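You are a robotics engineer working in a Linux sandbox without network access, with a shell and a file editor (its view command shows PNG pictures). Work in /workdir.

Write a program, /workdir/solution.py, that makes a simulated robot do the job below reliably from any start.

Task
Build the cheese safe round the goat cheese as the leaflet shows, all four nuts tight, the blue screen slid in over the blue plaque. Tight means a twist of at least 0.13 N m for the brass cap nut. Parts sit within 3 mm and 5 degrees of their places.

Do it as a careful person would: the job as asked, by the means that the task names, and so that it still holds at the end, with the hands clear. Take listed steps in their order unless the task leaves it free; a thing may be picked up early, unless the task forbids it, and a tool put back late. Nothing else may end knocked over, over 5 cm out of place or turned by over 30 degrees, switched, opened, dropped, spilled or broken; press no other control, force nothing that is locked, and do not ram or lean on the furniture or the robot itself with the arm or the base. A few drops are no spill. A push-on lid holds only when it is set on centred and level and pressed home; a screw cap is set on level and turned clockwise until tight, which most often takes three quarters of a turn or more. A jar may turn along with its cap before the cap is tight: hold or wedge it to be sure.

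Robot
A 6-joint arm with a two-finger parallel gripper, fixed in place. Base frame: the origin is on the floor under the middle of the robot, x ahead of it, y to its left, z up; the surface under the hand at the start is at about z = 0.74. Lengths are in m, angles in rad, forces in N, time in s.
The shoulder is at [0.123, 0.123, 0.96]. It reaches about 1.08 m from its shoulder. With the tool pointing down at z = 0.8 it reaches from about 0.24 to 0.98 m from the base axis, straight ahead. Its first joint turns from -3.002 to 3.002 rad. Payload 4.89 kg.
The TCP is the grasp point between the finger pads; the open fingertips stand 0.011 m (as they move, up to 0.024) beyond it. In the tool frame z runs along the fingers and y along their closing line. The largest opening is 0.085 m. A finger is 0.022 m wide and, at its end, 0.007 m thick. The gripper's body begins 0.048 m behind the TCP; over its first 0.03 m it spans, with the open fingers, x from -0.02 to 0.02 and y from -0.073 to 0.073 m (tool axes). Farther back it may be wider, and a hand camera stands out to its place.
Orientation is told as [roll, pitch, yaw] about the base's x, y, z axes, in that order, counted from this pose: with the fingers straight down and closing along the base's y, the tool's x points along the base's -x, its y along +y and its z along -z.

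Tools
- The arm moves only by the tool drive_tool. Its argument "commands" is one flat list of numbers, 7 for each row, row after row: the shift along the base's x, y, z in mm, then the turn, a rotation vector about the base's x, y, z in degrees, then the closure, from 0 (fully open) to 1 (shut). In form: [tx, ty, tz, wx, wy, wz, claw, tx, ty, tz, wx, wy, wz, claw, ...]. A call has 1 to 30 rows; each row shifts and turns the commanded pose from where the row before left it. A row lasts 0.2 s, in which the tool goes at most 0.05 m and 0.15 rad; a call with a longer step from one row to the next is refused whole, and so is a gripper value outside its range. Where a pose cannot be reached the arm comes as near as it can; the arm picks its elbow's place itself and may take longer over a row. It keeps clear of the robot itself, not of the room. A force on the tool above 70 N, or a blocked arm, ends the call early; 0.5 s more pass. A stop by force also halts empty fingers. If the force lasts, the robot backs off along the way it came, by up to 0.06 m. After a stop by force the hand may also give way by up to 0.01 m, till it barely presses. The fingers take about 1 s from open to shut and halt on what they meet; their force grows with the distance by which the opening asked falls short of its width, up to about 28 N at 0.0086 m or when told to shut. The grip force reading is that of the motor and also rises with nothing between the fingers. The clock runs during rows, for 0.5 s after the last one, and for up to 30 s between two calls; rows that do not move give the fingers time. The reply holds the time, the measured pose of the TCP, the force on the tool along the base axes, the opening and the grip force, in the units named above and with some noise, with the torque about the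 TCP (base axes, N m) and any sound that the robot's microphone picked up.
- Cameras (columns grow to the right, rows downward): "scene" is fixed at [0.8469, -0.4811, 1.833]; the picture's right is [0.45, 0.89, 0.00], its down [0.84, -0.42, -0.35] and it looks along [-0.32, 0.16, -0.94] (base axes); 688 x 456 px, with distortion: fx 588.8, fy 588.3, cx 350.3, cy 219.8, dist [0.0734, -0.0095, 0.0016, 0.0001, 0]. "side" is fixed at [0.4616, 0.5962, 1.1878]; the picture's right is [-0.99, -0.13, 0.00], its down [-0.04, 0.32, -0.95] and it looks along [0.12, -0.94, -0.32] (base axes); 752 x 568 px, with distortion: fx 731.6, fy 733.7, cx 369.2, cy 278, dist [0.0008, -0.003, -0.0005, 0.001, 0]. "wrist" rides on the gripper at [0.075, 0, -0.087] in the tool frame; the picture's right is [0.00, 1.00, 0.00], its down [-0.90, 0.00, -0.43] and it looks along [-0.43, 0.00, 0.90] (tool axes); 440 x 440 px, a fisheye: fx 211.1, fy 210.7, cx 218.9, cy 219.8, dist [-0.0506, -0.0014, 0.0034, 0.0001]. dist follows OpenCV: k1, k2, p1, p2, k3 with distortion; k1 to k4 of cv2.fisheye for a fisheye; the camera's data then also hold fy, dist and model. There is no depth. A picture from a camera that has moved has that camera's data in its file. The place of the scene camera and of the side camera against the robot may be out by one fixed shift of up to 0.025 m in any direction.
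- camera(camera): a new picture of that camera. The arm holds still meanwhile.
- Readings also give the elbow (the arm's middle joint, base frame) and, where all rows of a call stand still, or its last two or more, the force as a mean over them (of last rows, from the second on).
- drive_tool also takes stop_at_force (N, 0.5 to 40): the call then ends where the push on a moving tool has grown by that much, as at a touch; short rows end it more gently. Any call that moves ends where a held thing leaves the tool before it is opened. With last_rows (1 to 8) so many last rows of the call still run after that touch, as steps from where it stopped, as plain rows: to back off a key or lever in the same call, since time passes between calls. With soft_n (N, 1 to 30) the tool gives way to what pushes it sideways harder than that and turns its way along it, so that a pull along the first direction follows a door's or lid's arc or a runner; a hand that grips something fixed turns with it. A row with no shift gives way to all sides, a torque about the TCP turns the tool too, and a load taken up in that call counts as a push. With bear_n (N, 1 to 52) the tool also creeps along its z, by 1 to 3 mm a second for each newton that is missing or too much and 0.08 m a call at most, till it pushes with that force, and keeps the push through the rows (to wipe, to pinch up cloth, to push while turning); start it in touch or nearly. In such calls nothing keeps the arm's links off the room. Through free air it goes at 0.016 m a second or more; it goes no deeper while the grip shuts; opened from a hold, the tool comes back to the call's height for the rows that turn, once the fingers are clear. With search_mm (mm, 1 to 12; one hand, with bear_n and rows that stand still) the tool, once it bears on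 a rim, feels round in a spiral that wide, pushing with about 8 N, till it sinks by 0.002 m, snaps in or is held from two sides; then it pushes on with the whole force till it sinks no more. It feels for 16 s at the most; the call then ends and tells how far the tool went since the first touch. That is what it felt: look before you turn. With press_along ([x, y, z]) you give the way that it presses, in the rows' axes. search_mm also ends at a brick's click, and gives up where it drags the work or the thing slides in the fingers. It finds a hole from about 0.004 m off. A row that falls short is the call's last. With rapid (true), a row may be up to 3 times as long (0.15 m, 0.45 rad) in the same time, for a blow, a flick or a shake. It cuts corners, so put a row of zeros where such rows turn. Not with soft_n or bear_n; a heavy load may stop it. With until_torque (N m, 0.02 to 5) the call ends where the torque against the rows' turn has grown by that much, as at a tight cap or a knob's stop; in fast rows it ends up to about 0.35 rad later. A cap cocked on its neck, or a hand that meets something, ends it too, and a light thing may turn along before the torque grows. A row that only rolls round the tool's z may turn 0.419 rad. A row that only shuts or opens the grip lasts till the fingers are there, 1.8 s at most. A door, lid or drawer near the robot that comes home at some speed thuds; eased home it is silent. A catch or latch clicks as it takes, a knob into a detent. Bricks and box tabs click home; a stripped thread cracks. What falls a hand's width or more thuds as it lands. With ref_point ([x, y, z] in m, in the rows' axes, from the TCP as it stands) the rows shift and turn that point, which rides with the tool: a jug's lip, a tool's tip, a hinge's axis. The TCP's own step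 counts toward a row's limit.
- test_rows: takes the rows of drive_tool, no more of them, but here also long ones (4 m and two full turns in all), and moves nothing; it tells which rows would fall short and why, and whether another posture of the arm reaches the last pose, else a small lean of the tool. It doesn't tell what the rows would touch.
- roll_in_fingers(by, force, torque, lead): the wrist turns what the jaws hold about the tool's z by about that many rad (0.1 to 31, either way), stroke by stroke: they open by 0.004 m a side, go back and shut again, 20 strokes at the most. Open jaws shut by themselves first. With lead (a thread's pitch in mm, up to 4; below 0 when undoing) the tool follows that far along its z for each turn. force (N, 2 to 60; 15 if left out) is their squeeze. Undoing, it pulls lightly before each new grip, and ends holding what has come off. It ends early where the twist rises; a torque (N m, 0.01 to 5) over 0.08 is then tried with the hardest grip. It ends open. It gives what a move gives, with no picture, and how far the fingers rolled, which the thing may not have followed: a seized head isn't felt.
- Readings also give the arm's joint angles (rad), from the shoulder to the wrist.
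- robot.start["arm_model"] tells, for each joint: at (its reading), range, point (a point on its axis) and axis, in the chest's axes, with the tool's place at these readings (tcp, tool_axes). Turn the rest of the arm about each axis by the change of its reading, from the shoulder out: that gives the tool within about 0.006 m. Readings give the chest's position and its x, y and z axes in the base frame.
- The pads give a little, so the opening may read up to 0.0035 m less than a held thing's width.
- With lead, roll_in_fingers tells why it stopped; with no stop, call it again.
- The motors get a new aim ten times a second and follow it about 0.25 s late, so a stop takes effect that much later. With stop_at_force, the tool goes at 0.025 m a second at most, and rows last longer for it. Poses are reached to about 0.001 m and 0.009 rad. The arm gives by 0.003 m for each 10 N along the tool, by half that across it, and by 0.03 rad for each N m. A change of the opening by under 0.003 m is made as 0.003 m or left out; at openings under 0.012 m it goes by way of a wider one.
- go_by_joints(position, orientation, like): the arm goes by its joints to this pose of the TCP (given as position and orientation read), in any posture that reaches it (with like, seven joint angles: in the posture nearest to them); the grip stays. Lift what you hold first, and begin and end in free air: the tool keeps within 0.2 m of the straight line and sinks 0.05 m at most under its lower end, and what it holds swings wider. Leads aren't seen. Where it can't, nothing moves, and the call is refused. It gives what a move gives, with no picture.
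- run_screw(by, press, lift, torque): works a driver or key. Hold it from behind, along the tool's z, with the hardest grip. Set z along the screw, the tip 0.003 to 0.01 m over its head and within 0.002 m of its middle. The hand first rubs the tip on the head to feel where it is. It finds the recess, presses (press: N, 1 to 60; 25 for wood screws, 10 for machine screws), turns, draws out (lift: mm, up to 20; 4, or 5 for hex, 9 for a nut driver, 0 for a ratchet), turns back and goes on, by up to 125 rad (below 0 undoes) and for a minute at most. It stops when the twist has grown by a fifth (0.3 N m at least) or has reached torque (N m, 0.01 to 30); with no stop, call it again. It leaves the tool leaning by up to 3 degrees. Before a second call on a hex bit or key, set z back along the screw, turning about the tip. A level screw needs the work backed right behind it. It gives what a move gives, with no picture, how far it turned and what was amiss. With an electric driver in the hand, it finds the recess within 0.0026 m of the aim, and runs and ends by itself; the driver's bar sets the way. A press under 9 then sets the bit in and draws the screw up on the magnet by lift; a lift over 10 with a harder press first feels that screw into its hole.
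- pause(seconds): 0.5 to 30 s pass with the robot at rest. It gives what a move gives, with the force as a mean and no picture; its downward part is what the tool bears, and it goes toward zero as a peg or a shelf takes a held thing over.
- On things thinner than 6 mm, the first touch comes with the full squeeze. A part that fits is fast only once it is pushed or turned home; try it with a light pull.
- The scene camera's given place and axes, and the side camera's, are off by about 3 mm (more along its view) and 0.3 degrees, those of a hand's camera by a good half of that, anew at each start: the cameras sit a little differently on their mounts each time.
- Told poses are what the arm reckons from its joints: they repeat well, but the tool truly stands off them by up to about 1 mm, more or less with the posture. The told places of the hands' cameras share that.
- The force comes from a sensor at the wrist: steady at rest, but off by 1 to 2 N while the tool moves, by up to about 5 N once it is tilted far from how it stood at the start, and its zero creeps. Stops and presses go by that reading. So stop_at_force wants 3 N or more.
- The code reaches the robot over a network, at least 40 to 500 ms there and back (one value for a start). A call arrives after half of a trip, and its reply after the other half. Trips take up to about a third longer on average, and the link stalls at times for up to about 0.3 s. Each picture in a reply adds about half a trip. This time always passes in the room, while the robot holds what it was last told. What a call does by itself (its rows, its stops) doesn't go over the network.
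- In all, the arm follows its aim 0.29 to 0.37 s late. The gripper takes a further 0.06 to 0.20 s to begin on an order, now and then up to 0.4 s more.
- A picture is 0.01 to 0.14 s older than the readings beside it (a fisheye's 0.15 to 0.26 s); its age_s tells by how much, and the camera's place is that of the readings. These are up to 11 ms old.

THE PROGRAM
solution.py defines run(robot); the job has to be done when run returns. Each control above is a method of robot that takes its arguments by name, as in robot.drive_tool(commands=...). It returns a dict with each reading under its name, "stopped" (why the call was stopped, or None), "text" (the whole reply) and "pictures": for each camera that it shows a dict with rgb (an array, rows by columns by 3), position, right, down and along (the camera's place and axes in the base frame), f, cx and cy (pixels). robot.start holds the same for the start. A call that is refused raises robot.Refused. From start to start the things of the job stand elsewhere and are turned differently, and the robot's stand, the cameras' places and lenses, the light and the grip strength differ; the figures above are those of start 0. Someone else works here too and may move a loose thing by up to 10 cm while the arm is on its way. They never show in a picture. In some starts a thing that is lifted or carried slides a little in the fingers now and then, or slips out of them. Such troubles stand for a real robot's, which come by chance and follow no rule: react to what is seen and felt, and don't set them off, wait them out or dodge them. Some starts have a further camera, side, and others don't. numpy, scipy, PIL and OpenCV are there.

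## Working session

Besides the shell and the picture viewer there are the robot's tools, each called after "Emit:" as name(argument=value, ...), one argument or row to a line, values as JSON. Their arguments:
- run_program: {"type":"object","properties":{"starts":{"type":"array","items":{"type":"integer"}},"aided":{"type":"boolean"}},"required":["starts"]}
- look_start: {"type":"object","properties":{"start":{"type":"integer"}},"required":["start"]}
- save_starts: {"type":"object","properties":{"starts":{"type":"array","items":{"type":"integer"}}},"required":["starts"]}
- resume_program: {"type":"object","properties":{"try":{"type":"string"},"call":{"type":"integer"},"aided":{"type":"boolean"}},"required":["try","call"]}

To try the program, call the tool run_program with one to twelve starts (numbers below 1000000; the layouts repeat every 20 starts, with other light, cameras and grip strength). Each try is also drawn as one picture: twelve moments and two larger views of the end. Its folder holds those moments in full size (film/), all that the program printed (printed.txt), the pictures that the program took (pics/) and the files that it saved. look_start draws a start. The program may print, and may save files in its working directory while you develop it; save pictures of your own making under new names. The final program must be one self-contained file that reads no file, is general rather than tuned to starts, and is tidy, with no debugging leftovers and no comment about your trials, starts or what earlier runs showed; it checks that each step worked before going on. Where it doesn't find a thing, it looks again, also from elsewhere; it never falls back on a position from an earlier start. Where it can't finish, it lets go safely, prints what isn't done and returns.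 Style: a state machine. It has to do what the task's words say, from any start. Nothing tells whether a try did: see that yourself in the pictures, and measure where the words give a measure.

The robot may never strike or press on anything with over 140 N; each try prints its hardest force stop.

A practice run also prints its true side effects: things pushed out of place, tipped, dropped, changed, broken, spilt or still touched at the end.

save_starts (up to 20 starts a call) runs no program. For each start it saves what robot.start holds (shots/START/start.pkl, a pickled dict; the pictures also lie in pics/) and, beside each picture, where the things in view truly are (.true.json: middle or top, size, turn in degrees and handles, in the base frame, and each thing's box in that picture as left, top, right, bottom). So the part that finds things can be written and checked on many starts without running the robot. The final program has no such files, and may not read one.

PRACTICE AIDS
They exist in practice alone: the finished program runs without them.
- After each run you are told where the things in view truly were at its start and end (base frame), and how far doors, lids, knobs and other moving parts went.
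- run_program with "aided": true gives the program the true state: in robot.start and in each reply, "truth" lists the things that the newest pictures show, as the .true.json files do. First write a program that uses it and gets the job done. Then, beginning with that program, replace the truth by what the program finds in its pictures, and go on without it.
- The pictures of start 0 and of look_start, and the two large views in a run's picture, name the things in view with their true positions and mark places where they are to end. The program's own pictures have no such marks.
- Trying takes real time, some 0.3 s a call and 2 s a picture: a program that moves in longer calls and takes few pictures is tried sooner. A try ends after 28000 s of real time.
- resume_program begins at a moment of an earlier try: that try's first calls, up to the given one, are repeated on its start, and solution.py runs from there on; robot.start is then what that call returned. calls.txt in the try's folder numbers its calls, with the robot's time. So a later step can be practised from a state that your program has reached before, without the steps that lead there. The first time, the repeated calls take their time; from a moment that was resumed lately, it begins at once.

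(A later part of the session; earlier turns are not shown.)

```bash
cd /workdir && cat src/50_arm.py src/60_kinds.py
```

```text
# ---------------------------------------------------------------- the arm

SHOULDER = np.array([0.06, 0.0, 0.96])
AXIS = SHOULDER[:2]
ARM_LENGTH, WRIST_OFFSET, WRIST_LINK, TOOL_LENGTH, LINK_RADIUS = 0.817, 0.1335, 0.1, 0.242, 0.055
TWIST_LIMIT = 2.9


def swing_at(place):
    """The first joint's angle with the wrist over this place."""
    offset = place[:2] - AXIS
    return bearing(offset) - np.arcsin(WRIST_OFFSET / max(np.linalg.norm(offset), 0.2))


def wrist_of(tool):
    return tool[:3, 3] - TOOL_LENGTH * tool[:3, 2]


def twist_of(tool):
    """The last joint's angle."""
    side = heading(swing_at(wrist_of(tool)) + QUARTER)
    return np.arctan2(side @ tool[:3, 0], side @ tool[:3, 1])


def lean_of(tool):
    """The turn, in its own axes, by which a tool leans from pointing down."""
    return turn_of(inverse(tool_down(tool[:3, 3], yaw_of(tool))) @ tool)


def wrist_joints(tool):
    """The places of the wrist's joints, from the tool to the forearm."""
    wrist = wrist_of(tool)
    side = heading(swing_at(wrist) + QUARTER)
    knuckle = wrist - WRIST_LINK * unit(np.cross(tool[:3, 2], side))
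    return wrist, knuckle, knuckle - WRIST_OFFSET * side


def stretch_of(tool):
    """The share of its length to which the arm is stretched."""
    return np.linalg.norm(wrist_joints(tool)[2] - SHOULDER) / ARM_LENGTH


def links_of(tool):
    """Points along the middle of the wrist and the forearm."""
    wrist, knuckle, joint = wrist_joints(tool)
    bend = ARM_LENGTH / 2 * np.sqrt(max(1 - stretch_of(tool) ** 2, 0))
    elbow = (SHOULDER + joint) / 2 + bend * unit(np.cross(joint - SHOULDER, knuckle - joint))
    return np.vstack([np.linspace(wrist, knuckle, 3), np.linspace(knuckle, joint, 4), np.linspace(joint, elbow, 10)])


def room_for(tool, opening, things, enough):
    """How near the hand and the arm come to any of these (shape, pose) pairs, as far as it is under enough."""
    return min(distances(links_of(tool), things).min() - LINK_RADIUS,
               *(gap((shape, tool), things, enough) for shape in (gripper_shape(opening), WRIST)))


def attainable(tool):
    return abs(twist_of(tool)) < TWIST_LIMIT and 0.27 < stretch_of(tool) < 0.985


def within_reach(tool):
    """The pose, leaning outward as far as the arm needs to get there."""
    axis = heading(bearing(tool[:2, 3] - AXIS) - QUARTER)
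    leaning = tool.copy()
    for angle in np.arange(0, 45, 0.5) * DEG:
        leaning[:3, :3] = pose(turn=axis * angle)[:3, :3] @ tool[:3, :3]
        if stretch_of(leaning) < 0.985:
            break
    return leaning


def between(start, goal, share):
    """A pose on the straight way between two poses."""
    change = inverse(start) @ goal
    return start @ pose(share * change[:3, 3], share * turn_of(change))


def swung(start, goal, share):
    """A pose on an arc round the arm's axis that keeps the last joint within its range."""
    def terms(tool):
        offset = tool[:2, 3] - AXIS
        twist = twist_of(tool)
        slip = wrap(swing_at(tool[:3, 3]) - yaw_of(tool) - twist)
        return np.array([np.linalg.norm(offset), bearing(offset), tool[2, 3], twist + slip, *lean_of(tool)])

    radius, angle, z, twist, *lean = terms(start) * (1 - share) + terms(goal) * share
    place = np.array([*AXIS, z]) + radius * heading(angle)
    return tool_down(place, swing_at(place) - twist) @ pose(turn=lean)


def way(path, start, goal, step, eased=True):
    """Poses along a path, at most a step apart, that start and end gently."""
    coarse = [path(start, goal, share) for share in np.linspace(0, 1, 9)]
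    changes = [inverse(a) @ b for a, b in zip(coarse, coarse[1:])]
    length = 8 * max(max(np.linalg.norm(change[:3, 3]) / step, np.linalg.norm(turn_of(change)) / 0.135) for change in changes)
    count = int(length) + 1
    speeds = np.array([0.3, 0.7] + [1.0] * (count - 1) + [0.7, 0.3] if eased and count > 1 else [1.0] * count)
    return [path(start, goal, share) for share in np.cumsum(speeds) / speeds.sum()]


class Setback(Exception):
    """A step did not go as planned."""


class Arm:
    """Moves the tool through poses and keeps the newest readings."""

    def __init__(self, robot):
        self.robot, self.reading = robot, robot.start
        self.aim, self.closure = self.told, 0.0

    @property
    def told(self):
        turn = Rotation.from_euler('xyz', self.reading['orientation']).as_rotvec()
        return pose(self.reading['position'], turn) @ DOWN

    @property
    def opening(self):
        return self.reading['gripper_width']

    @property
    def is_squeezing(self):
        return self.reading['gripper_force'] > 2

    def send(self, poses, **options):
        """One call with a row for each pose. Returns why it was stopped, if it was."""
        stations = [self.aim] + poses
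        rows = [[*((b - a)[:3, 3] / MM), *(turn_of(b @ inverse(a)) / DEG), self.closure] for a, b in zip(stations, poses)]
        self.reading = self.robot.drive_tool(commands=np.round(rows, 4).ravel().tolist(), **options)
        return self.reading['stopped']

    def drive(self, poses, **options):
        """Goes through these poses. Tells whether it got there without the touch that the options ask for."""
        for first in range(0, len(poses), 30):
            start, batch = self.aim, poses[first:first + 30]
            stopped = self.send(batch, **options)
            if stopped and "row's line" in stopped:
                line = (batch[-1] - start)[:3, 3]
                self.aim = between(start, batch[-1], (self.told - start)[:3, 3] @ line / max(line @ line, 1e-12))
                return False
            if stopped:
                self.aim = self.told
                raise Setback(stopped)
            self.aim = batch[-1]
        self.resync()
        return True

    def resync(self):
        """Rows are relative, so the commanded pose is only known through where the tool comes to rest."""
        change = inverse(self.aim) @ self.told
        far = np.linalg.norm(change[:3, 3]) > 1.5 * MM or np.linalg.norm(turn_of(change)) > 0.01
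        self.aim = between(self.aim, self.told, 1.0 if far else 0.3)

    def follow(self, poses):
        self.drive(poses + poses[-1:])

    def move(self, goal, step=0.04):
        self.follow(way(between, self.aim, goal, step))

    def rise(self, by, step=0.015):
        self.move(within_reach(shifted(self.aim, UP * by)), step)

    def creep(self, goal, force=4, step=2 * MM):
        """Goes slowly and stops at a touch. Tells whether the goal was reached without one."""
        return self.drive(way(between, self.aim, goal, step, eased=False), stop_at_force=force)

    def settle(self, goal, tip):
        """Corrects the pose in small steps, so that a point given in the tool's frame comes to lie as at the goal."""
        for attempt in range(4):
            told = self.told
            turn, miss = turn_of(goal @ inverse(told)), carry(goal, tip) - carry(told, tip)
            if attempt < 2 and np.abs(turn).max() > 0.0055:
                self.move(goal @ inverse(told) @ self.aim, 5 * MM)
            elif np.abs(miss[:2]).max() > 0.55 * MM or abs(miss[2]) > 1.5 * MM:
                self.move(shifted(self.aim, miss), 5 * MM)
            else:
                break

    def feel_in(self, width):
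        """Bears down and feels round in a spiral, this many mm wide, for a way in."""
        self.send([self.aim], bear_n=7, search_mm=width, press_along=[0, 0, -1])
        self.aim = self.told

    def roll(self, **options):
        """Turns what lies between the fingers. Returns how far, and whether the twist asked for was reached."""
        self.reading = self.robot.roll_in_fingers(**options)
        self.aim = self.told
        return abs(self.reading['fingers rolled']), 'rose to the torque' in (self.reading['stopped'] or '')

    def route(self, goal, height):
        """Poses that rise to a height, swing over the goal and sink to it."""
        above_start, above_goal = (shifted(where, UP * max(height - where[2, 3], 0)) for where in (self.aim, goal))
        poses = []
        for path, start, end in ((between, self.aim, above_start), (swung, above_start, above_goal), (between, above_goal, goal)):
            if not np.allclose(start, end, atol=1e-4):
                poses += way(lambda *ends: within_reach(path(*ends)), start, end, 0.044)
        return poses or [goal]

    def set_opening(self, opening):
        self.closure = float(np.interp(opening / MM, (0, 8.4, 17.1, 25.2, 42.3, 64.4, 85), (1, 0.9, 0.8, 0.7, 0.5, 0.25, 0)))

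    def grip(self, opening):
        self.set_opening(opening)
        self.drive([self.aim] * 3)


class HandCamera:
    """Takes pictures and places them in the frame of the arm's own readings."""

    def __init__(self, arm):
        self.arm, self.mount, self.white, self.errors = arm, MOUNT, None, []

    def shoot(self):
        picture = self.arm.robot.camera(camera='wrist')['pictures']['wrist']
        tool, told = camera_of(picture) @ inverse(MOUNT), self.arm.told
        self.errors.append([*(tool - told)[:3, 3], *turn_of(tool @ inverse(told))])
        return picture, self.arm.opening

    def develop(self, picture, opening):
        error = np.mean(self.errors, axis=0)
        given = camera_of(picture) @ inverse(MOUNT)
        tool = pose(turn=-error[3:]) @ given
        tool[:3, 3] = given[:3, 3] - error[:3]
        view = View(picture, tool, opening, self.mount, self.white)
        self.white = view.white
        return view

    def look(self):
        return self.develop(*self.shoot())


# ---------------------------------------------------------------- the kinds of parts

LEANS = (0, -12, 12, -24, 24)
ROUND = tuple(turns(15))


def is_raised(where):
    return where[2, 3] > TABLE + 0.008


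def is_centred(hold):
    return abs(hold[0, 3]) < 0.02


class Part:
    """A kind of part: how it is found, held and put in. Lengths are in mm."""

    symmetry = (0.0,)   # turns that leave it looking the same
    squeeze = 0         # the opening asked while it is held
    offsets = (0,)      # places along its x at which it may be gripped
    sides = (0.0,)      # turns of the hand about it
    scoop = None        # the (x, z) of the fingertips in the slanting hold by which it is stood up after a fall
    carrying_sides = (0.0, np.pi)  # turns of the hand about it as it lies
    perch = None        # the height at which it may come to lie on the safe
    nudges = ()         # the spots beside its seat that are tried when it does not enter
    leeway = 4          # how far it may slide in the fingers before it is gripped anew
    seated = 2.2        # the height over its seat at which it counts as put in
    proud = 4.5         # the same, as it shows in a picture from above
    is_watched = False  # whether the hand camera can tell how it lies in the fingers

    def hold(self, x, z, side, lean, overlap=0):
        """The tool's pose in the part's frame, with the fingertips reaching this far past a point."""
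        reach = fingertip(self.width * MM) - overlap * MM
        return tool_down((x * MM, 0, z * MM), side) @ pose(turn=(0, lean * DEG, 0)) @ pose((0, 0, -reach))

    def slanting_hold(self):
        return self.hold(*self.scoop, 0, -45)

    def holds(self, where):
        """The ways to take it as it stands or lies: a cost, the hold and its poses that look alike, cheapest first."""
        if is_upright(where):
            alike = [where @ level(0, 0, 0, turn) for turn in self.symmetry]
            options = [(abs(lean) / 6 + abs(x) / 3, self.hold(x, self.tips + self.bite / 2 + abs(lean) / 8, side, lean, self.bite / 2))
                       for lean, x, side in itertools.product(LEANS, self.offsets, self.sides)]
        else:
            alike, options = self.either_end(where), [(0, self.slanting_hold())] + self.carrying_holds()
        return [(cost, hold, alike) for cost, hold in sorted(options, key=lambda option: option[0])]

    def carrying_holds(self):
        """Holds, with their costs, by which a lying part is taken to a place where it can be stood up."""
        return [(10 + abs(lean) / 6 + abs(x) / 3 + 4 * abs(np.sin(side)) + 4 * abs(np.sin(2 * side)),
                 inverse(lying(self.shape)) @ level(0, 0, 0, side) @ self.hold(x, 10 + abs(lean) / 15, 0, lean, 6))
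                for lean, x, side in itertools.product((0, -15, 15, -30, 30), self.offsets, self.carrying_sides)]

    def either_end(self, where):
        """The poses that a lying part cannot be told from."""
        return [where, where @ pose((0, 0, 2 * self.shape.middle[2]), (np.pi, 0, 0))]

    def middle(self, where):
        return carry(where, self.shape.middle)

    def find(self, views, centre, half, floor):
        """The rough poses of such parts on a level top."""
        return []

    def find_fallen(self, views, centre, half, floor):
        """The rough poses of such parts that have fallen over, where find does not see them."""
        return []

    def refine(self, view, where):
        """Its exact pose from a close view, or None if it is not there."""
        where, share = fit(view, self.shape, where, resting(where, 0.1), (4, 3, 2))
        return where if share > 0.55 else None

    def is_home(self, off):
        """Whether a part seen at this pose from its seat is in its place."""
        return off[2, 3] < self.proud * MM


class Post(Part):
    name, shape = 'post', POST
    seen_held = Shape(POST_BODY, 'any', POST.marks)
    width, wide, tips, bite = 30, 48, 91, 33
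    sides, scoop = tuple(turns(90)), (3, 95)
    nudges = (*ring(1.9, 4), *ring(3.2, 8))
    entry, proud, leeway, is_watched = 140, 3.2, 10, True
    seats = [level(i * PITCH * MM, j * PITCH * MM, 14 * MM, k * QUARTER) for k, (i, j) in enumerate(CORNERS)]
    find, find_fallen = staticmethod(find_posts), staticmethod(find_lying_posts)

    def refine(self, view, where):
        if not is_upright(where):
            where, share = fit(view, POST_OUTLINE, where)
        elif is_raised(where):
            where, share = fit(view, self.seen_held, where, (MM, MM, 2 * MM, 1e-6, 1e-6, 0.03), (3, 2))
        else:
            where, share = fit_post(view, where)
        return where if share > 0.6 else None


class Cheese(Part):
    name, shape = 'cheese', CHEESE
    seen_held = CHEESE_ON_STRAW
    width, wide, tips, bite = 53, 80, 6, 22
    symmetry, squeeze, perch = ROUND, 49.5, 18
    entry, seated = 0, 26
    seats = [level(0, 0, 18 * MM)]
    find = staticmethod(find_cheese)

    def refine(self, view, where):
        for spot in find_cheese([view], where[:3, 3], 0.02, where[2, 3]):
            spot = level(*spot[:3, 3], yaw_of(where))
            return fit(view, CHEESE_ON_STRAW if is_raised(spot) else CHEESE, spot, resting(spot, 0), (6, 4, 3, 2))[0]
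        return None

    def is_home(self, off):
        return np.linalg.norm(off[:2, 3]) < 2 * MM


class FlyScreen(Part):
    name, shape, rail = 'fly screen', FLY_SCREEN, 'pine'
    seen_held = Shape([PANE], 'any', rectangle(0, 0, 68.5, 3, 119, 'any'))
    width, wide, tips, bite = 6, 19, 95, 24
    symmetry, offsets = (0.0, np.pi), (0, -44)
    entry, seated = 120, 26
    nudges = ((0, 0), (1.4, 0), (-1.4, 0), (0, 1.2), (0, -1.2), (2.6, 0), (-2.6, 0))
    seats = [level(0, 0, 0, k * QUARTER) @ level(0, -PITCH * MM, 18 * MM) for k in (1, 2, 3)]
    spreads = (MM, 3 * MM, 0.5 * MM, 1e-6, 1e-6, 0.03)

    def stands_at(self, views, where):
        """Whether the views show its top rail at about this pose."""
        rail = np.array([(x, 0, 118) for x in range(-45, 46, 10)]) * MM
        return surface([nearest_view(views, where)], self.rail, carry(where, rail)).mean() > 0

    def seek(self, view, where):
        """Slides a rough pose along the top rail until both ends match."""
        where, _ = fit(view, self.shape, where, self.spreads, (4, 3, 2))
        ends = Edges(view, Shape(self.shape.solids, None, self.shape.marks[1:4:2]), where, spacing=1, hidden_too=True)
        options = [where @ level(x * MM, 0, 0) for x in range(-30, 31)]
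        scores = ndimage.uniform_filter1d([ends.score(inverse(view.camera) @ option) for option in options], 3)
        return options[np.argmax(scores)]

    def refine(self, view, where):
        where, share = fit(view, self.shape, where, self.spreads, (3, 2))
        return where if share > 0.55 else None


class Roof(Part):
    name, shape = 'roof', ROOF
    seen_held = Shape(ROOF.solids[:1], 'any', ROOF_SLOT + [edge for i, j in CORNERS for edge in circle(i * PITCH, j * PITCH, 3.5, 8, 'dark')])
    width, wide, tips, bite = 18, 45, 12, 22
    sides, perch = (0.0, np.pi), 154
    entry, seated, is_watched = 16, 3, True
    seats = [level(0, 0, 138 * MM)]
    find = staticmethod(find_roof)


class Nut(Part):
    name, shape = 'nut', NUT
    seen_held = NUT
    width, wide, tips, bite = 18, 36, 3.5, 14
    symmetry, offsets, perch = ROUND, (0, -6, 6), 146
    scoop, carrying_sides = (-1, 10), ROUND
    entry, seated = 8, 7
    seats = [level(i * PITCH * MM, j * PITCH * MM, 146 * MM) for i, j in CORNERS]
    find = staticmethod(find_nuts)

    def either_end(self, where):
        return [where]

    def refine(self, view, where):
        """Its outline also tells whether it stands or lies, and which way its dome points."""
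        spot = level(*self.middle(where)[:2], carry(where, NUT.points)[:, 2].min(), yaw_of(where))
        fits = [fit(view, NUT, spot, resting(spot, 0), (4, 3, 2))]
        fits += [fit(view, NUT, spot @ level(0, 0, 0, yaw) @ lying(NUT), reaches=(4, 3, 2)) for yaw in turns(30)]
        where, share = min(fits, key=lambda pair: misfit(view, NUT, pair[0]) - 0.15 * is_upright(pair[0]))
        return where if share > 0.55 else None


class BlueScreen(FlyScreen):
    name, shape, rail = 'blue screen', BLUE_SCREEN, 'blue'
    seen_held = Shape([PANE, TAB], 'blue', BLUE_SCREEN.marks)
    tips, bite = 133, 25
    offsets = (0,)
    entry = 128
    seats = [level(0, -PITCH * MM, 18 * MM)]


POSTS, CHEESES, FLY_SCREENS, ROOFS, NUTS, BLUE_SCREENS = ORDER = Post(), Cheese(), FlyScreen(), Roof(), Nut(), BlueScreen()
RACKED = (FLY_SCREENS, FLY_SCREENS, FLY_SCREENS, BLUE_SCREENS)
```

```bash
cd /workdir && sed -n 1,330p src/70_job.py
```

```text
# ---------------------------------------------------------------- the job

State = enum.Enum('State', 'FIND_BASE CALIBRATE SURVEY FIND_PLAQUE CHOOSE LOCATE APPROACH GRASP LIFT ALIGN INSERT SLIDE_IN '
                           'RELEASE FASTEN VERIFY PARK SQUARE_UP RECOVER FINISH GIVE_UP END')

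HEADROOM = 0.195  # over the table; clears everything but the leaflet
TWISTS = (0.2, 0.2, 0.2, 0.175, 0.175, 0.155)  # N m asked of a nut in turn; a weak grip slips before the first
ENGAGED = 15      # rad that a nut turns at least on a well-started thread
PATIENCE = 16     # setbacks allowed between one part and the next


class Job:
    """The state machine. Each state is a method that returns the next state."""

    def __init__(self, robot):
        self.arm = Arm(robot)
        self.camera = HandCamera(self.arm)
        self.floor = TABLE
        self.base = self.rack = self.leaflet = self.ground = None
        self.is_oriented = False
        self.loose = {part: [] for part in ORDER}   # poses of the parts that are still to be fetched
        self.fitted = {part: {} for part in ORDER}  # poses on the base, by slot
        self.part = self.where = None               # the kind in work, and where that part last stood
        self.hold = self.slot = self.seat = None    # the plan for it
        self.held = self.gripped = None             # its pose in the tool's frame, now and when it was gripped
        self.nudge = (0, 0)                         # how many mm beside its seat it is aimed
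        self.turned = 0.0                           # how far the nut in work has been screwed on
        self.setbacks = 0

    def run(self):
        state = State.FIND_BASE
        while state is not State.END:
            state = self.step(state)

    def step(self, state):
        try:
            return getattr(self, state.name.lower())()
        except (Setback, self.arm.robot.Refused) as reason:
            return State.END if state is State.GIVE_UP else self.retry(State.RECOVER, reason)

    def retry(self, state, reason):
        """Counts a setback and goes on with this state, unless there have been too many."""
        print(f'{self.part.name if self.part else "base"}: {reason}')
        self.setbacks += 1
        return state if self.setbacks <= PATIENCE else State.GIVE_UP

    # ------------------------------------------------ what is known

    def fittings(self):
        """The parts put on the base, as (shape, pose) pairs."""
        return [(part.shape, self.base @ seat) for part in ORDER for seat in self.fitted[part].values()]

    def kit(self):
        """The safe, the rack and the loose parts, without the one in work."""
        rack = [] if self.rack is None else [(RACK, self.rack)]
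        return [(BASE_WITH_RODS, self.base)] + self.fittings() + rack + [(part.shape, where) for part in ORDER for where in self.loose[part]]

    def obstacles(self):
        return self.kit() + ([] if self.leaflet is None else [(LEAFLET, self.leaflet)])

    def open_seats(self, part):
        return [slot for slot in range(len(part.seats)) if slot not in self.fitted[part]]

    def on_safe(self, where):
        return np.abs((inverse(self.base) @ where)[:2, 3]).max() < 0.11

    def in_rack(self, where):
        return self.rack is not None and apart(where, self.rack) < 0.075 and is_upright(where) and where[2, 3] < self.floor + 0.02

    def leave(self, where):
        """Notes that the part in work is loose again, and is the next to be fetched."""
        self.loose[self.part].insert(0, where)
        self.where = self.held = None

    def done(self, seat):
        """Notes that the part in work is in its place."""
        self.fitted[self.part][self.slot] = seat
        self.where, self.setbacks = None, 0
        return State.CHOOSE

    def spot(self, part, views, centre, half, wanted):
        """Further parts of a kind in these views. If too few stand on the table, it also looks for fallen ones."""
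        tall = [thing for thing in self.kit() if thing[0] not in (NUT, CHEESE, ROOF) or self.on_safe(thing[1])]
        views = [view.behind(tall) for view in views]
        found = [where for where in part.find(views, centre, half, self.floor)
                 if not self.on_safe(where) and all(apart(where, known) > 0.015 for known in self.loose[part])]
        if len(found) < wanted and part is self.part:
            views = [view.behind((part.shape, where) for where in found) for view in views]
            found += part.find_fallen(views, centre, half, self.floor)
            if part.perch:
                found += filter(self.on_safe, part.find(views, self.base[:3, 3], 0.11, self.floor + part.perch * MM))
        return found

    def track_rack(self, views, centre, half):
        """Finds the rack again and moves the screens in it along."""
        filled = [self.rack is None or any(apart(where, rack_slot(self.rack, slot)) < 0.019 for where in self.loose[part])
                  for slot, part in enumerate(RACKED)]
        rack = find_rack(views, centre, half, self.floor, filled)
        if rack is None:
            return
        for part in set(RACKED):
            is_short = len(self.loose[part]) < len(self.open_seats(part))
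            slots = [(filled[slot], rack_slot(rack, slot)) for slot in range(4) if RACKED[slot] is part]
            self.loose[part] = ([where for where in self.loose[part] if not self.in_rack(where)]
                                + [where for is_filled, where in slots if is_filled or is_short and part.stands_at(views, where)])
        self.rack = rack

    def track_safe(self, view):
        """Refines the base's pose from a view of it or of its roof. Tells whether it was seen."""
        shape, seat = (ROOF_TOP, self.fitted[ROOFS][0]) if self.fitted[ROOFS] else (BASE_TOP, np.eye(4))
        view = view.behind(thing for thing in self.fittings() if thing[0] is not ROOF)
        where, share = fit(view, shape, self.base @ seat, (3 * MM, 3 * MM, 2 * MM, 1e-6, 1e-6, 0.03), (4, 3, 2))
        if share > 0.6:
            self.base = level(*(where @ inverse(seat))[:2, 3], self.floor, yaw_of(where @ inverse(seat)))
        return share > 0.6

    def refind_safe(self):
        """Looks for the safe from above, where it was and round about."""
        view = self.look_down(self.base[:3, 3], 0.32, bearing(self.base[:3, 3]) + np.sin(2.4 * self.setbacks))
        if self.track_safe(view):
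            return
        seat = self.fitted[ROOFS].get(0)
        found = (find_base([view], self.base[:3, 3], 0.15, self.floor) if seat is None
                 else find_roof([view], self.base[:3, 3], 0.15, self.floor + seat[2, 3]))
        for where in found:
            self.base = level(*where[:2, 3], self.floor, yaw_of(self.base) + wrap(yaw_of(where) - yaw_of(self.base), QUARTER))

    # ------------------------------------------------ planning

    def effort(self, tool, opening, things):
        """How awkward it is to bring the hand straight down to a pose; infinite if that cannot be done."""
        outline = np.vstack([gripper_shape(opening * MM).points, WRIST.points])
        if not attainable(tool) or carry(tool, outline)[:, 2].min() < self.floor + 1.5 * MM:
            return np.inf
        room = 0.015
        for rise in (0, 0.03, 0.07, 0.13):
            room = min(room, room_for(shifted(tool, UP * rise), opening * MM, things, room))
            if room < 2.5 * MM:
                return np.inf
        return (0.015 - room) / (3 * MM) + abs(twist_of(tool)) / 3

    def plan(self, ways):
        """Settles on the cheapest of these ways to take the part, and on its seat. Tells whether there is one.

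        Where no hold serves for putting it in as well, there is no seat, and the part is to be parked and gripped anew.
        """
        part, things = self.part, self.obstacles()
        best = (np.inf,)
        for cost, hold, alike in ways:
            if cost >= best[0]:
                break
            detour = 20 * is_upright(alike[0])
            pick, where = min(((self.effort(where @ hold, part.wide, things), where) for where in alike), key=lambda pair: pair[0])
            if cost + pick + detour < best[0]:
                best = (cost + pick + detour, where, hold, None, None)
            if cost + pick >= best[0] or not is_upright(where) or not is_centred(hold):
                continue
            for slot, turn in itertools.product(self.open_seats(part), part.symmetry):
                seat = part.seats[slot] @ level(0, 0, 0, turn)
                total = cost + pick + self.effort(self.base @ seat @ hold, part.width + 10, things)
                if total < best[0]:
                    best = (total, where, hold, slot, seat)
        if best[0] < np.inf:
            self.where, self.hold, self.slot, self.seat = best[1:]
        return best[0] < np.inf

    def parking_place(self, posture, holds):
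        """A pose of the part on the table, in this posture, with room for it and for the hand in these holds."""
        places = plan_grid(self.base[:3, 3], 0.6, 0.02, self.floor + 0.01).reshape(-1, 3)
        reach = np.linalg.norm(places[:, :2], axis=1)
        places, shape, things = places[(reach > 0.42) & (reach < 0.8)], self.part.shape, self.obstacles()
        room = np.minimum(distances(places, things), 0.02 - self.ground.distance(places))
        merit = np.minimum(room, shape.radius + 0.07) - 0.1 * np.linalg.norm(places - self.arm.aim[:3, 3], axis=1)

        def cost(where):
            space = min(gap((shape, where), things, 0.06), 0.04 - self.ground.distance(carry(where, shape.points)).max())
            if space < 0.012:
                return np.inf
            return max(self.effort(where @ hold, self.part.wide, things) for hold in holds) - space / (10 * MM)

        for place in places[np.argsort(-merit)[self.setbacks % 4:160:4]]:
            options = [level(*place[:2], self.floor, yaw) @ posture for yaw in turns(15)]
            costs = [cost(where) + 0.5 * np.linalg.norm(turn_of(inverse(self.arm.aim) @ where @ holds[0])) for where in options]
            if min(costs) < 3:
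                return options[np.argmin(costs)]
        raise Setback('there is no room to put it down')

    # ------------------------------------------------ moving and looking

    def look(self):
        return self.camera.look()

    def room_at(self, tool, things):
        """How near the arm, the hand and its load come to these things, up to 3 cm."""
        if self.held is None:
            return room_for(tool, WIDEST, things, 0.03)
        return min(room_for(tool, self.part.width * MM, things, 0.03), gap((self.part.shape, tool @ self.held), things))

    def near_leaflet(self, tool):
        return self.leaflet is not None and self.room_at(tool, [(LEAFLET, self.leaflet)]) < 0.025

    def cruising_height(self):
        """The tool's height at which it and its load pass over the things on the table."""
        if self.held is None:
            return self.floor + HEADROOM + 0.025
        points = carry(self.held, self.part.shape.points)
        hanging = points[:, 2] if self.part is ROOFS else np.linalg.norm(points, axis=1)
        return self.floor + HEADROOM + hanging.max()

    def travel(self, goal):
        height = self.cruising_height()
        poses = self.arm.route(goal, height)
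        if any(self.near_leaflet(tool) for tool in poses if tool[2, 3] > height - MM):
            poses = self.arm.route(goal, height + 0.11)
        self.arm.follow(poses)

    def skim(self, goal):
        """Carries the part at the goal's height where that way is clear, so that it would not fall far."""
        poses, things = self.arm.route(goal, goal[2, 3]), self.obstacles()
        needed = min(0.015, self.room_at(self.arm.aim, things), self.room_at(goal, things)) - MM
        if all(attainable(tool) and self.room_at(tool, things) > needed for tool in poses):
            self.arm.follow(poses)
        else:
            self.travel(goal)

    def look_down(self, place, height, yaw=None):
        """A picture from over a place, with the tool at least this high over the table."""
        swing = swing_at(place)
        twist = np.clip(wrap(swing - (bearing(place) if yaw is None else yaw)), -2.6, 2.6)
        tool = tool_down((place[0], place[1], self.floor + height), swing - twist)
        while self.near_leaflet(within_reach(tool)):
            tool = shifted(tool, UP * 0.03)
        self.travel(tool)
        return self.look()

    def look_at(self, place, height, yaw):
        """A picture from nearly straight over a place, with the hand beside it."""
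        return self.look_down(place + 0.03 * heading(yaw), height, yaw)

    # ------------------------------------------------ the part in the hand

    def holding(self):
        askew = 8 * (self.part is NUTS and not is_upright(self.where))
        return self.arm.is_squeezing and -2.5 < self.arm.opening / MM - self.part.width < 2.5 + askew

    def check_hold(self, view):
        """Updates the part's pose in the hand. Tells whether it is still held well enough to be put in."""
        if not self.holding():
            raise Setback('it has left the fingers')
        if self.part.is_watched:
            self.held = fit_held(view, self.part.seen_held, self.held, self.part.bite * MM)
        change = self.held @ inverse(self.gripped)
        return np.linalg.norm(change[:3, 3]) < self.part.leeway * MM and np.linalg.norm(turn_of(change)) < 5 * DEG

    def tool_at(self, height):
        """The tool's pose that has the held part this many mm over its seat."""
        return self.base @ self.seat @ level(*np.multiply((*self.nudge, height), MM)) @ inverse(self.held)

    def height(self):
        """How many mm the held part is over its seat."""
        return (inverse(self.base @ self.seat) @ self.arm.told @ self.held)[2, 3] / MM

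    def aim_at(self, height):
        self.arm.settle(self.tool_at(height), self.held[:3, 3])

    def track_past_load(self, view):
        return self.track_safe(view.behind([(self.part.shape, view.tool @ self.held)]))

    def measure(self):
        """Looks at the held part and at the safe. Tells whether the hold is good and whether the safe was seen."""
        view = self.look()
        return self.check_hold(view), self.track_past_load(view) or self.part is ROOFS

    def lower(self):
        """Goes straight down until the part touches, slowly where it may. Tells whether it is on its seat."""
        for mark, step in ((self.part.entry - 17, 1), (8, 3), (-5, 1)):
            if -5 <= mark < self.height() - 1:
                if not self.arm.creep(shifted(self.arm.aim, UP * (mark - self.height()) * MM), 3.5, step * MM):
                    break
        if not self.holding():
            raise Setback('it has left the fingers')
        return self.height() < self.part.seated

    def back_off(self, height):
        """Rises to a height over the seat, looks at the part and the safe again and aims anew."""
        self.arm.rise((height - self.height()) * MM)
        self.measure()
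        self.aim_at(max(height, self.height()))

    def let_go(self, opening):
        self.arm.grip(opening * MM)
        self.held = None
        self.arm.rise(0.04)

    def set_down(self):
        """Brings the held part to rest on the table, still in the fingers. Returns its pose."""
        arm, rest = self.arm, self.where
        if self.part in RACKED:
            return self.stand_on_rack()
        if self.seat is not None and apart(arm.aim @ self.held, rest) < 0.03 and not self.on_safe(rest):
            arm.move(shifted(rest @ inverse(self.held), UP * max((arm.aim @ self.held - rest)[2, 3], 0.01)), 0.005)
        else:
            if is_upright(rest) or np.allclose(self.hold, self.part.slanting_hold()):
                rest = self.parking_place(np.eye(4), [inverse(self.held)])
            else:
                rest = self.parking_place(lying(self.part.shape), [inverse(self.held), self.part.slanting_hold()])
            self.skim(shifted(rest @ inverse(self.held), UP * (0.03 + self.part.shape.radius / 2)))
            self.check_hold(self.look())
            arm.move(shifted(rest @ inverse(self.held), UP * 0.02), 0.01)
        arm.creep(shifted(rest @ inverse(self.held), UP * -6 * MM), 4, 1.5 * MM)
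        return rest

    def stand_on_rack(self):
        """Stands a screen on top of the rack. Held off its middle, it comes down slantwise, which turns it square if it has sagged."""
        arm = self.arm
        rest = min((self.rack @ level(0, -38 * MM, 32 * MM, turn) for turn in (0, np.pi)),
                   key=lambda option: abs(twist_of(option @ inverse(self.held)) - twist_of(arm.aim)) + 9 * (not attainable(option @ inverse(self.held))))
        tool, slant = rest @ inverse(self.held), UP + rest[:3, 0] * (not is_centred(inverse(self.held)))
        start = shifted(tool, slant * 0.045)
        self.skim(start)
        arm.creep(shifted(tool, slant * -8 * MM), 4, 2 * MM)
        return level(*(arm.told @ self.held)[:2, 3], rest[2, 3], yaw_of(rest))

    def seen_at(self, view):
        """The part's pose from its seat, or None if the view does not show it there."""
        part, seat = self.part, self.base @ self.seat
        spreads = (3 * MM, 3 * MM, 1e-6) if part is CHEESES else (0.7 * MM, 0.7 * MM, 4 * MM)
        fits = [fit(view.behind(self.fittings()), part.seen_held, seat @ level(0, 0, z * MM), (*spreads, 1e-6, 1e-6, 0.01), (4, 3, 2))
```

```bash
cd /workdir && sed -n 331,620p src/70_job.py
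```

```text
                for z in ((0,) if part in (CHEESES, NUTS) else (0, 8, 16, 24))]
        where, share = max(fits, key=lambda pair: pair[1] - pair[0][2, 3] * 5)
        return inverse(seat) @ where if share > 0.6 else None

    # ------------------------------------------------ states

    def find_base(self):
        for station in [self.arm.aim[:3, 3]] + [0.6 * heading(angle) for angle in (-0.6, 0.1, -1.2, 0.7)]:
            for self.base in find_base([self.look_down(station, 0.38)], station, 0.6, self.floor):
                return State.CALIBRATE
        return State.GIVE_UP

    def calibrate(self):
        """Measures the base, the table's height and the hand camera's place on the tool."""
        centre = self.base[:3, 3]
        self.travel(tool_down(centre + UP * 0.32, bearing(centre)))
        shots = [self.camera.shoot()]
        for base in find_base([self.camera.develop(*shots[0])], centre, 0.15, self.floor):
            for twist in (135, 45, -45, -135):
                self.arm.follow(self.arm.route(tool_down(base[:3, 3] + UP * 0.19, swing_at(base[:3, 3]) - twist * DEG), 0))
                shots.append(self.camera.shoot())
            mount, base, share = calibrate([self.camera.develop(*shot) for shot in shots], base)
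            if share > 0.8:
                self.camera.mount, self.base, self.floor, self.is_oriented = mount, base, base[2, 3], False
                return State.SURVEY
        return self.retry(State.FIND_BASE, 'its pictures do not agree')

    def survey(self):
        """Looks over the table, from more places as long as something is missing."""
        centre, views = self.base[:3, 3], []
        radius = np.clip(np.linalg.norm(centre[:2]) + 0.1, 0.55, 0.72)
        middle = bearing(centre) + 0.12 * np.sin(2.4 * self.setbacks)
        wanted = {part: len(self.open_seats(part)) for part in ORDER if self.open_seats(part)}
        for outward, sweep in ((0, (0.55, 0, -0.55)), (-0.17, (-0.9, -0.3, 0.3, 0.9)), (0.13, (0.8, 0.3, -0.3, -0.8))):
            views += [self.look_down((radius + outward) * heading(middle + turn), 0.38) for turn in sweep]
            if self.leaflet is None:
                self.leaflet = find_leaflet(views, centre + 0.3 * heading(bearing(centre)), 0.35, self.floor)
            self.track_rack(views, centre, 0.6)
            for part in wanted:
                self.loose[part] = [where for where in self.loose[part] if part in RACKED and is_upright(where)]
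                self.loose[part] += self.spot(part, views, centre, 0.65, wanted[part] - len(self.loose[part]))
            if all(len(self.loose[part]) >= count for part, count in wanted.items()):
                break
        if self.ground is None:
            corners = np.vstack([carry(where, shape.points) for shape, where in self.kit() if shape is not NUT])
            self.ground = Solid([(x, y, self.floor + z) for x, y, _ in corners for z in (-1, 1)])
        return State.CHOOSE if self.is_oriented else State.FIND_PLAQUE

    def find_plaque(self):
        """Turns the base's frame so that the plaque lies on its -y side."""
        sides = [self.base @ level(0, 0, 0, k * QUARTER) for k in range(4)]
        possible = []
        for side in sorted(sides, key=lambda side: side[:2, 1] @ self.base[:2, 3], reverse=True):
            view = self.look_down(carry(side, (0, -0.15, 0)), 0.225, yaw_of(side) + QUARTER)
            mark = plaque_mark(view.behind(self.obstacles()[1:]), side)
            if mark is None or mark > 0.12:
                possible.append(side)
            if mark is not None and mark > 0.3:
                possible = [side]
                break
        if len(possible) != 1:
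            return self.retry(State.FIND_BASE, 'its plaque is not seen')
        self.base, self.is_oriented = possible[0], True
        return State.CHOOSE

    def choose(self):
        self.part = next((part for part in ORDER if self.open_seats(part)), None)
        if self.part is None:
            return State.FINISH
        return State.LOCATE if self.loose[self.part] else self.retry(State.SURVEY, 'none is seen')

    def locate(self):
        """Looks at the next part from above, and round about in case it has been moved."""
        part, expected = self.part, self.loose[self.part][0]
        place = part.middle(expected)
        is_screen = part in RACKED and is_upright(expected)
        yaw = bearing(place) + (wrap(yaw_of(expected) - bearing(place), np.pi) if is_screen else 0)
        view = self.look_at(place, 0.32 if self.on_safe(expected) and part is ROOFS else 0.225, yaw)
        if is_screen and self.in_rack(expected):
            self.track_rack([view], self.rack[:3, 3], 0.12)
        found = [self.loose[part].pop(0)] if self.loose[part] else []
        if is_screen:
            found = [part.seek(view, where) for where in found]
        elif not self.on_safe(expected):
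            found = sorted(self.spot(part, [view], place, 0.13, 1), key=lambda where: np.linalg.norm(part.middle(where) - place))
        self.where = part.refine(view.behind(self.fittings()), found[0]) if found else None
        self.seat = None
        return self.retry(State.SURVEY, 'it is not where it was') if self.where is None else State.APPROACH

    def approach(self):
        """Brings the open fingers round the part, after a last look from close by."""
        part, arm = self.part, self.arm
        if not self.plan(part.holds(self.where)):
            self.loose[part].append(self.where)
            self.where = None
            return self.retry(State.SURVEY if len(self.loose[part]) == 1 else State.LOCATE, 'the hand cannot get at it')
        arm.set_opening(part.wide * MM)
        self.travel(shifted(self.where @ self.hold, UP * (part.bite + 20) * MM))
        exact = part.refine(self.look().behind(self.fittings()), self.where)
        if exact is None:
            self.leave(self.where)
            return self.retry(State.LOCATE, 'it has moved')
        change, self.where = inverse(self.where) @ exact, exact
        if np.linalg.norm(change[:3, 3]) > 5 * MM or np.linalg.norm(turn_of(change)) > (6 if is_upright(exact) else 15) * DEG:
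            return self.retry(State.APPROACH, 'it is not as it seemed')
        if arm.creep(exact @ self.hold, 6, 5 * MM):
            return State.GRASP
        self.let_go(part.wide)
        self.leave(exact)
        return self.retry(State.LOCATE, 'the fingers met something')

    def grasp(self):
        self.arm.grip(self.part.squeeze * MM)
        if not self.holding():
            self.let_go(self.part.wide)
            self.leave(self.where)
            return self.retry(State.LOCATE, 'the fingers missed it')
        change = inverse(self.look().tool) @ self.where @ self.hold
        self.held = self.gripped = pose((change[0, 3], 0, change[2, 3]), (0, turn_of(change)[1], 0)) @ inverse(self.hold)
        return State.LIFT

    def lift(self):
        """Lifts the part. A nut on the safe is tried with a light pull first, as it may be on its thread."""
        start = self.arm.aim
        if self.part is NUTS and self.on_safe(self.where) and not self.arm.creep(shifted(start, UP * 8 * MM), 4, MM):
            self.arm.move(start)
            self.slot = min(self.open_seats(NUTS), key=lambda slot: apart(self.base @ NUTS.seats[slot], self.where))
            self.seat = NUTS.seats[self.slot]
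            return State.RELEASE
        self.turned = 0.0
        self.arm.rise(0.035, 0.012)
        if not self.check_hold(self.look()):
            return self.retry(State.PARK, 'it has slid in the fingers')
        return self.retry(State.PARK, 'it has to be gripped anew') if self.seat is None else State.ALIGN

    def align(self):
        """Brings the part over its seat, close above the place where it enters."""
        self.nudge = (0, 0)
        tool = self.tool_at(0)
        if self.part is not CHEESES or apart(tool, self.arm.aim) > 0.015:
            self.travel(shifted(tool, UP * max(self.cruising_height() - tool[2, 3], (self.part.entry + 30) * MM)))
        is_held_well, is_seen = self.measure()
        if not is_seen:
            self.refind_safe()
            return self.retry(State.ALIGN, 'the safe has moved')
        if is_held_well:
            self.arm.move(self.tool_at(self.height()), 0.01)
            is_free = self.arm.creep(self.tool_at(self.part.entry + 5), 3.5, 3 * MM)
            if not is_free and self.height() < self.part.seated:
                return State.RELEASE
            is_held_well = is_free and self.measure()[0]
        if not is_held_well:
            return self.retry(State.PARK, 'it has slid in the fingers')
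        self.aim_at(self.part.entry + 5)
        return State.SLIDE_IN if self.part in RACKED or self.part is POSTS else State.INSERT

    def slide_in(self):
        """Lowers a screen into its grooves, or a post over its rod. Bearing down would shift it in the fingers, so it is tried spot by spot."""
        part = self.part
        for nudge in (*part.nudges, None):
            if self.lower():
                if self.height() > 2 and part in RACKED:
                    self.arm.creep(self.tool_at(-2), 10, MM)
                return State.RELEASE
            if part is POSTS and self.height() < part.entry - 6:
                return State.INSERT
            if nudge is not None:
                self.nudge = nudge
                self.back_off(max(self.height() + 3, part.entry + 5))
        return self.retry(State.PARK, 'it does not go in')

    def insert(self):
        """Lowers the part to its seat; where it catches, aims anew and feels for the way in."""
        for width in (1.5, 2, 2.5, 3):
            if self.lower():
                return State.RELEASE
            self.back_off(self.height() + 3)
            if not self.lower():
                self.arm.feel_in(width)
                self.check_hold(self.look())
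        return State.RELEASE if self.lower() else self.retry(State.PARK, 'it does not go in')

    def release(self):
        self.where = self.base @ self.seat
        if self.part is not NUTS:
            self.let_go(self.part.width + 12)
            return State.VERIFY
        self.arm.grip(28 * MM)
        self.held = None
        return State.FASTEN

    def fasten(self):
        """Turns the nut that sits on its stud until it is tight. One that binds at once is turned back off."""
        arm, is_tight = self.arm, False
        place = carry(self.where, NUTS.hold(0, NUTS.tips + 5.5, 0, 0)[:3, 3])
        arm.settle(tool_down(place, yaw_of(arm.aim)), np.array([0, 0, 0.015]))
        for twist in TWISTS:
            rolled, is_tight = arm.roll(by=24, force=15, torque=twist, lead=0.8)
            self.turned += rolled
            if is_tight or not rolled:
                break
        if is_tight and self.turned < ENGAGED:
            arm.roll(by=-self.turned - 6, force=30, lead=-0.8)
        self.let_go(28)
        if not is_tight or self.turned < ENGAGED:
            return State.VERIFY
        self.track_safe(self.look_at(self.base[:3, 3], 0.26, yaw_of(arm.aim)).behind([(NUT, self.where)]))
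        return self.done(self.seat)

    def verify(self):
        """Looks whether the part is in its place, from further sides if need be."""
        part, yaw = self.part, yaw_of(self.arm.aim)
        seat = self.base @ self.seat
        for place, turn in ((self.base[:3, 3], 0), (seat[:3, 3], 0), (seat[:3, 3], QUARTER), (seat[:3, 3], -QUARTER)):
            view = self.look_at(place, 0.26, yaw + turn)
            if part is not ROOFS:
                self.track_safe(view.behind([(part.shape, seat)]))
            off = self.seen_at(view)
            if off is not None:
                break
        self.where = None
        if off is None:
            return self.retry(State.SURVEY, 'it is not on its seat')
        if part is NUTS or not part.is_home(off):
            self.leave(self.base @ self.seat @ off)
            return self.retry(State.LOCATE, 'it is not home')
        return self.done(self.seat @ level(*np.clip(off[:2, 3], -0.8 * MM, 0.8 * MM), 0) if part is ROOFS else self.seat)

    def park(self):
        """Puts the held part down on the table, to be gripped anew."""
        rest = self.set_down()
        if self.part in RACKED:
            self.arm.grip(15 * MM)
            self.where, self.held = rest, None
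            return State.SQUARE_UP
        self.let_go(self.part.wide)
        self.leave(rest)
        return State.LOCATE

    def square_up(self):
        """Moves the open fingers along a standing screen to a new hold, without leaving it."""
        part, arm = self.part, self.arm
        arm.move(self.where @ part.hold(0, part.tips, 0, 0), 0.008)
        where = part.seek(self.look(), self.where)
        if not self.plan([(cost, hold, [where]) for cost, hold, _ in part.holds(where)]):
            raise Setback('the hand cannot get at it')
        arm.move(self.where @ self.hold, 0.008)
        return State.GRASP

    def recover(self):
        """Gets clear after an unforeseen stop, or after the part has left the fingers."""
        arm = self.arm
        if self.held is not None:
            if self.holding():
                return State.PARK
            under = arm.aim @ self.held
            if apart(under, self.where) > 0.03:
                self.where = level(*self.part.middle(under)[:2], self.floor, yaw_of(under))
        self.let_go(max(arm.opening / MM, self.part.width + 12 if self.part else 0))
        if not self.is_oriented:
            return State.FIND_BASE
        self.refind_safe()
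        if self.where is not None and self.seat is not None and apart(self.where, self.base @ self.seat) < 0.02:
            return State.VERIFY
        if self.where is not None:
            self.leave(self.where)
        return State.CHOOSE

    def finish(self):
        self.arm.rise(0.08)
        print('The cheese safe is built.')
        return State.END

    def give_up(self):
        print('Not done: ' + ', '.join(f'{len(self.open_seats(part))} x {part.name}' for part in ORDER if self.open_seats(part)))
        if self.held is not None and self.holding():
            self.set_down()
            self.let_go(self.part.wide)
        self.arm.rise(0.05)
        return State.END


def run(robot):
    Job(robot).run()
```

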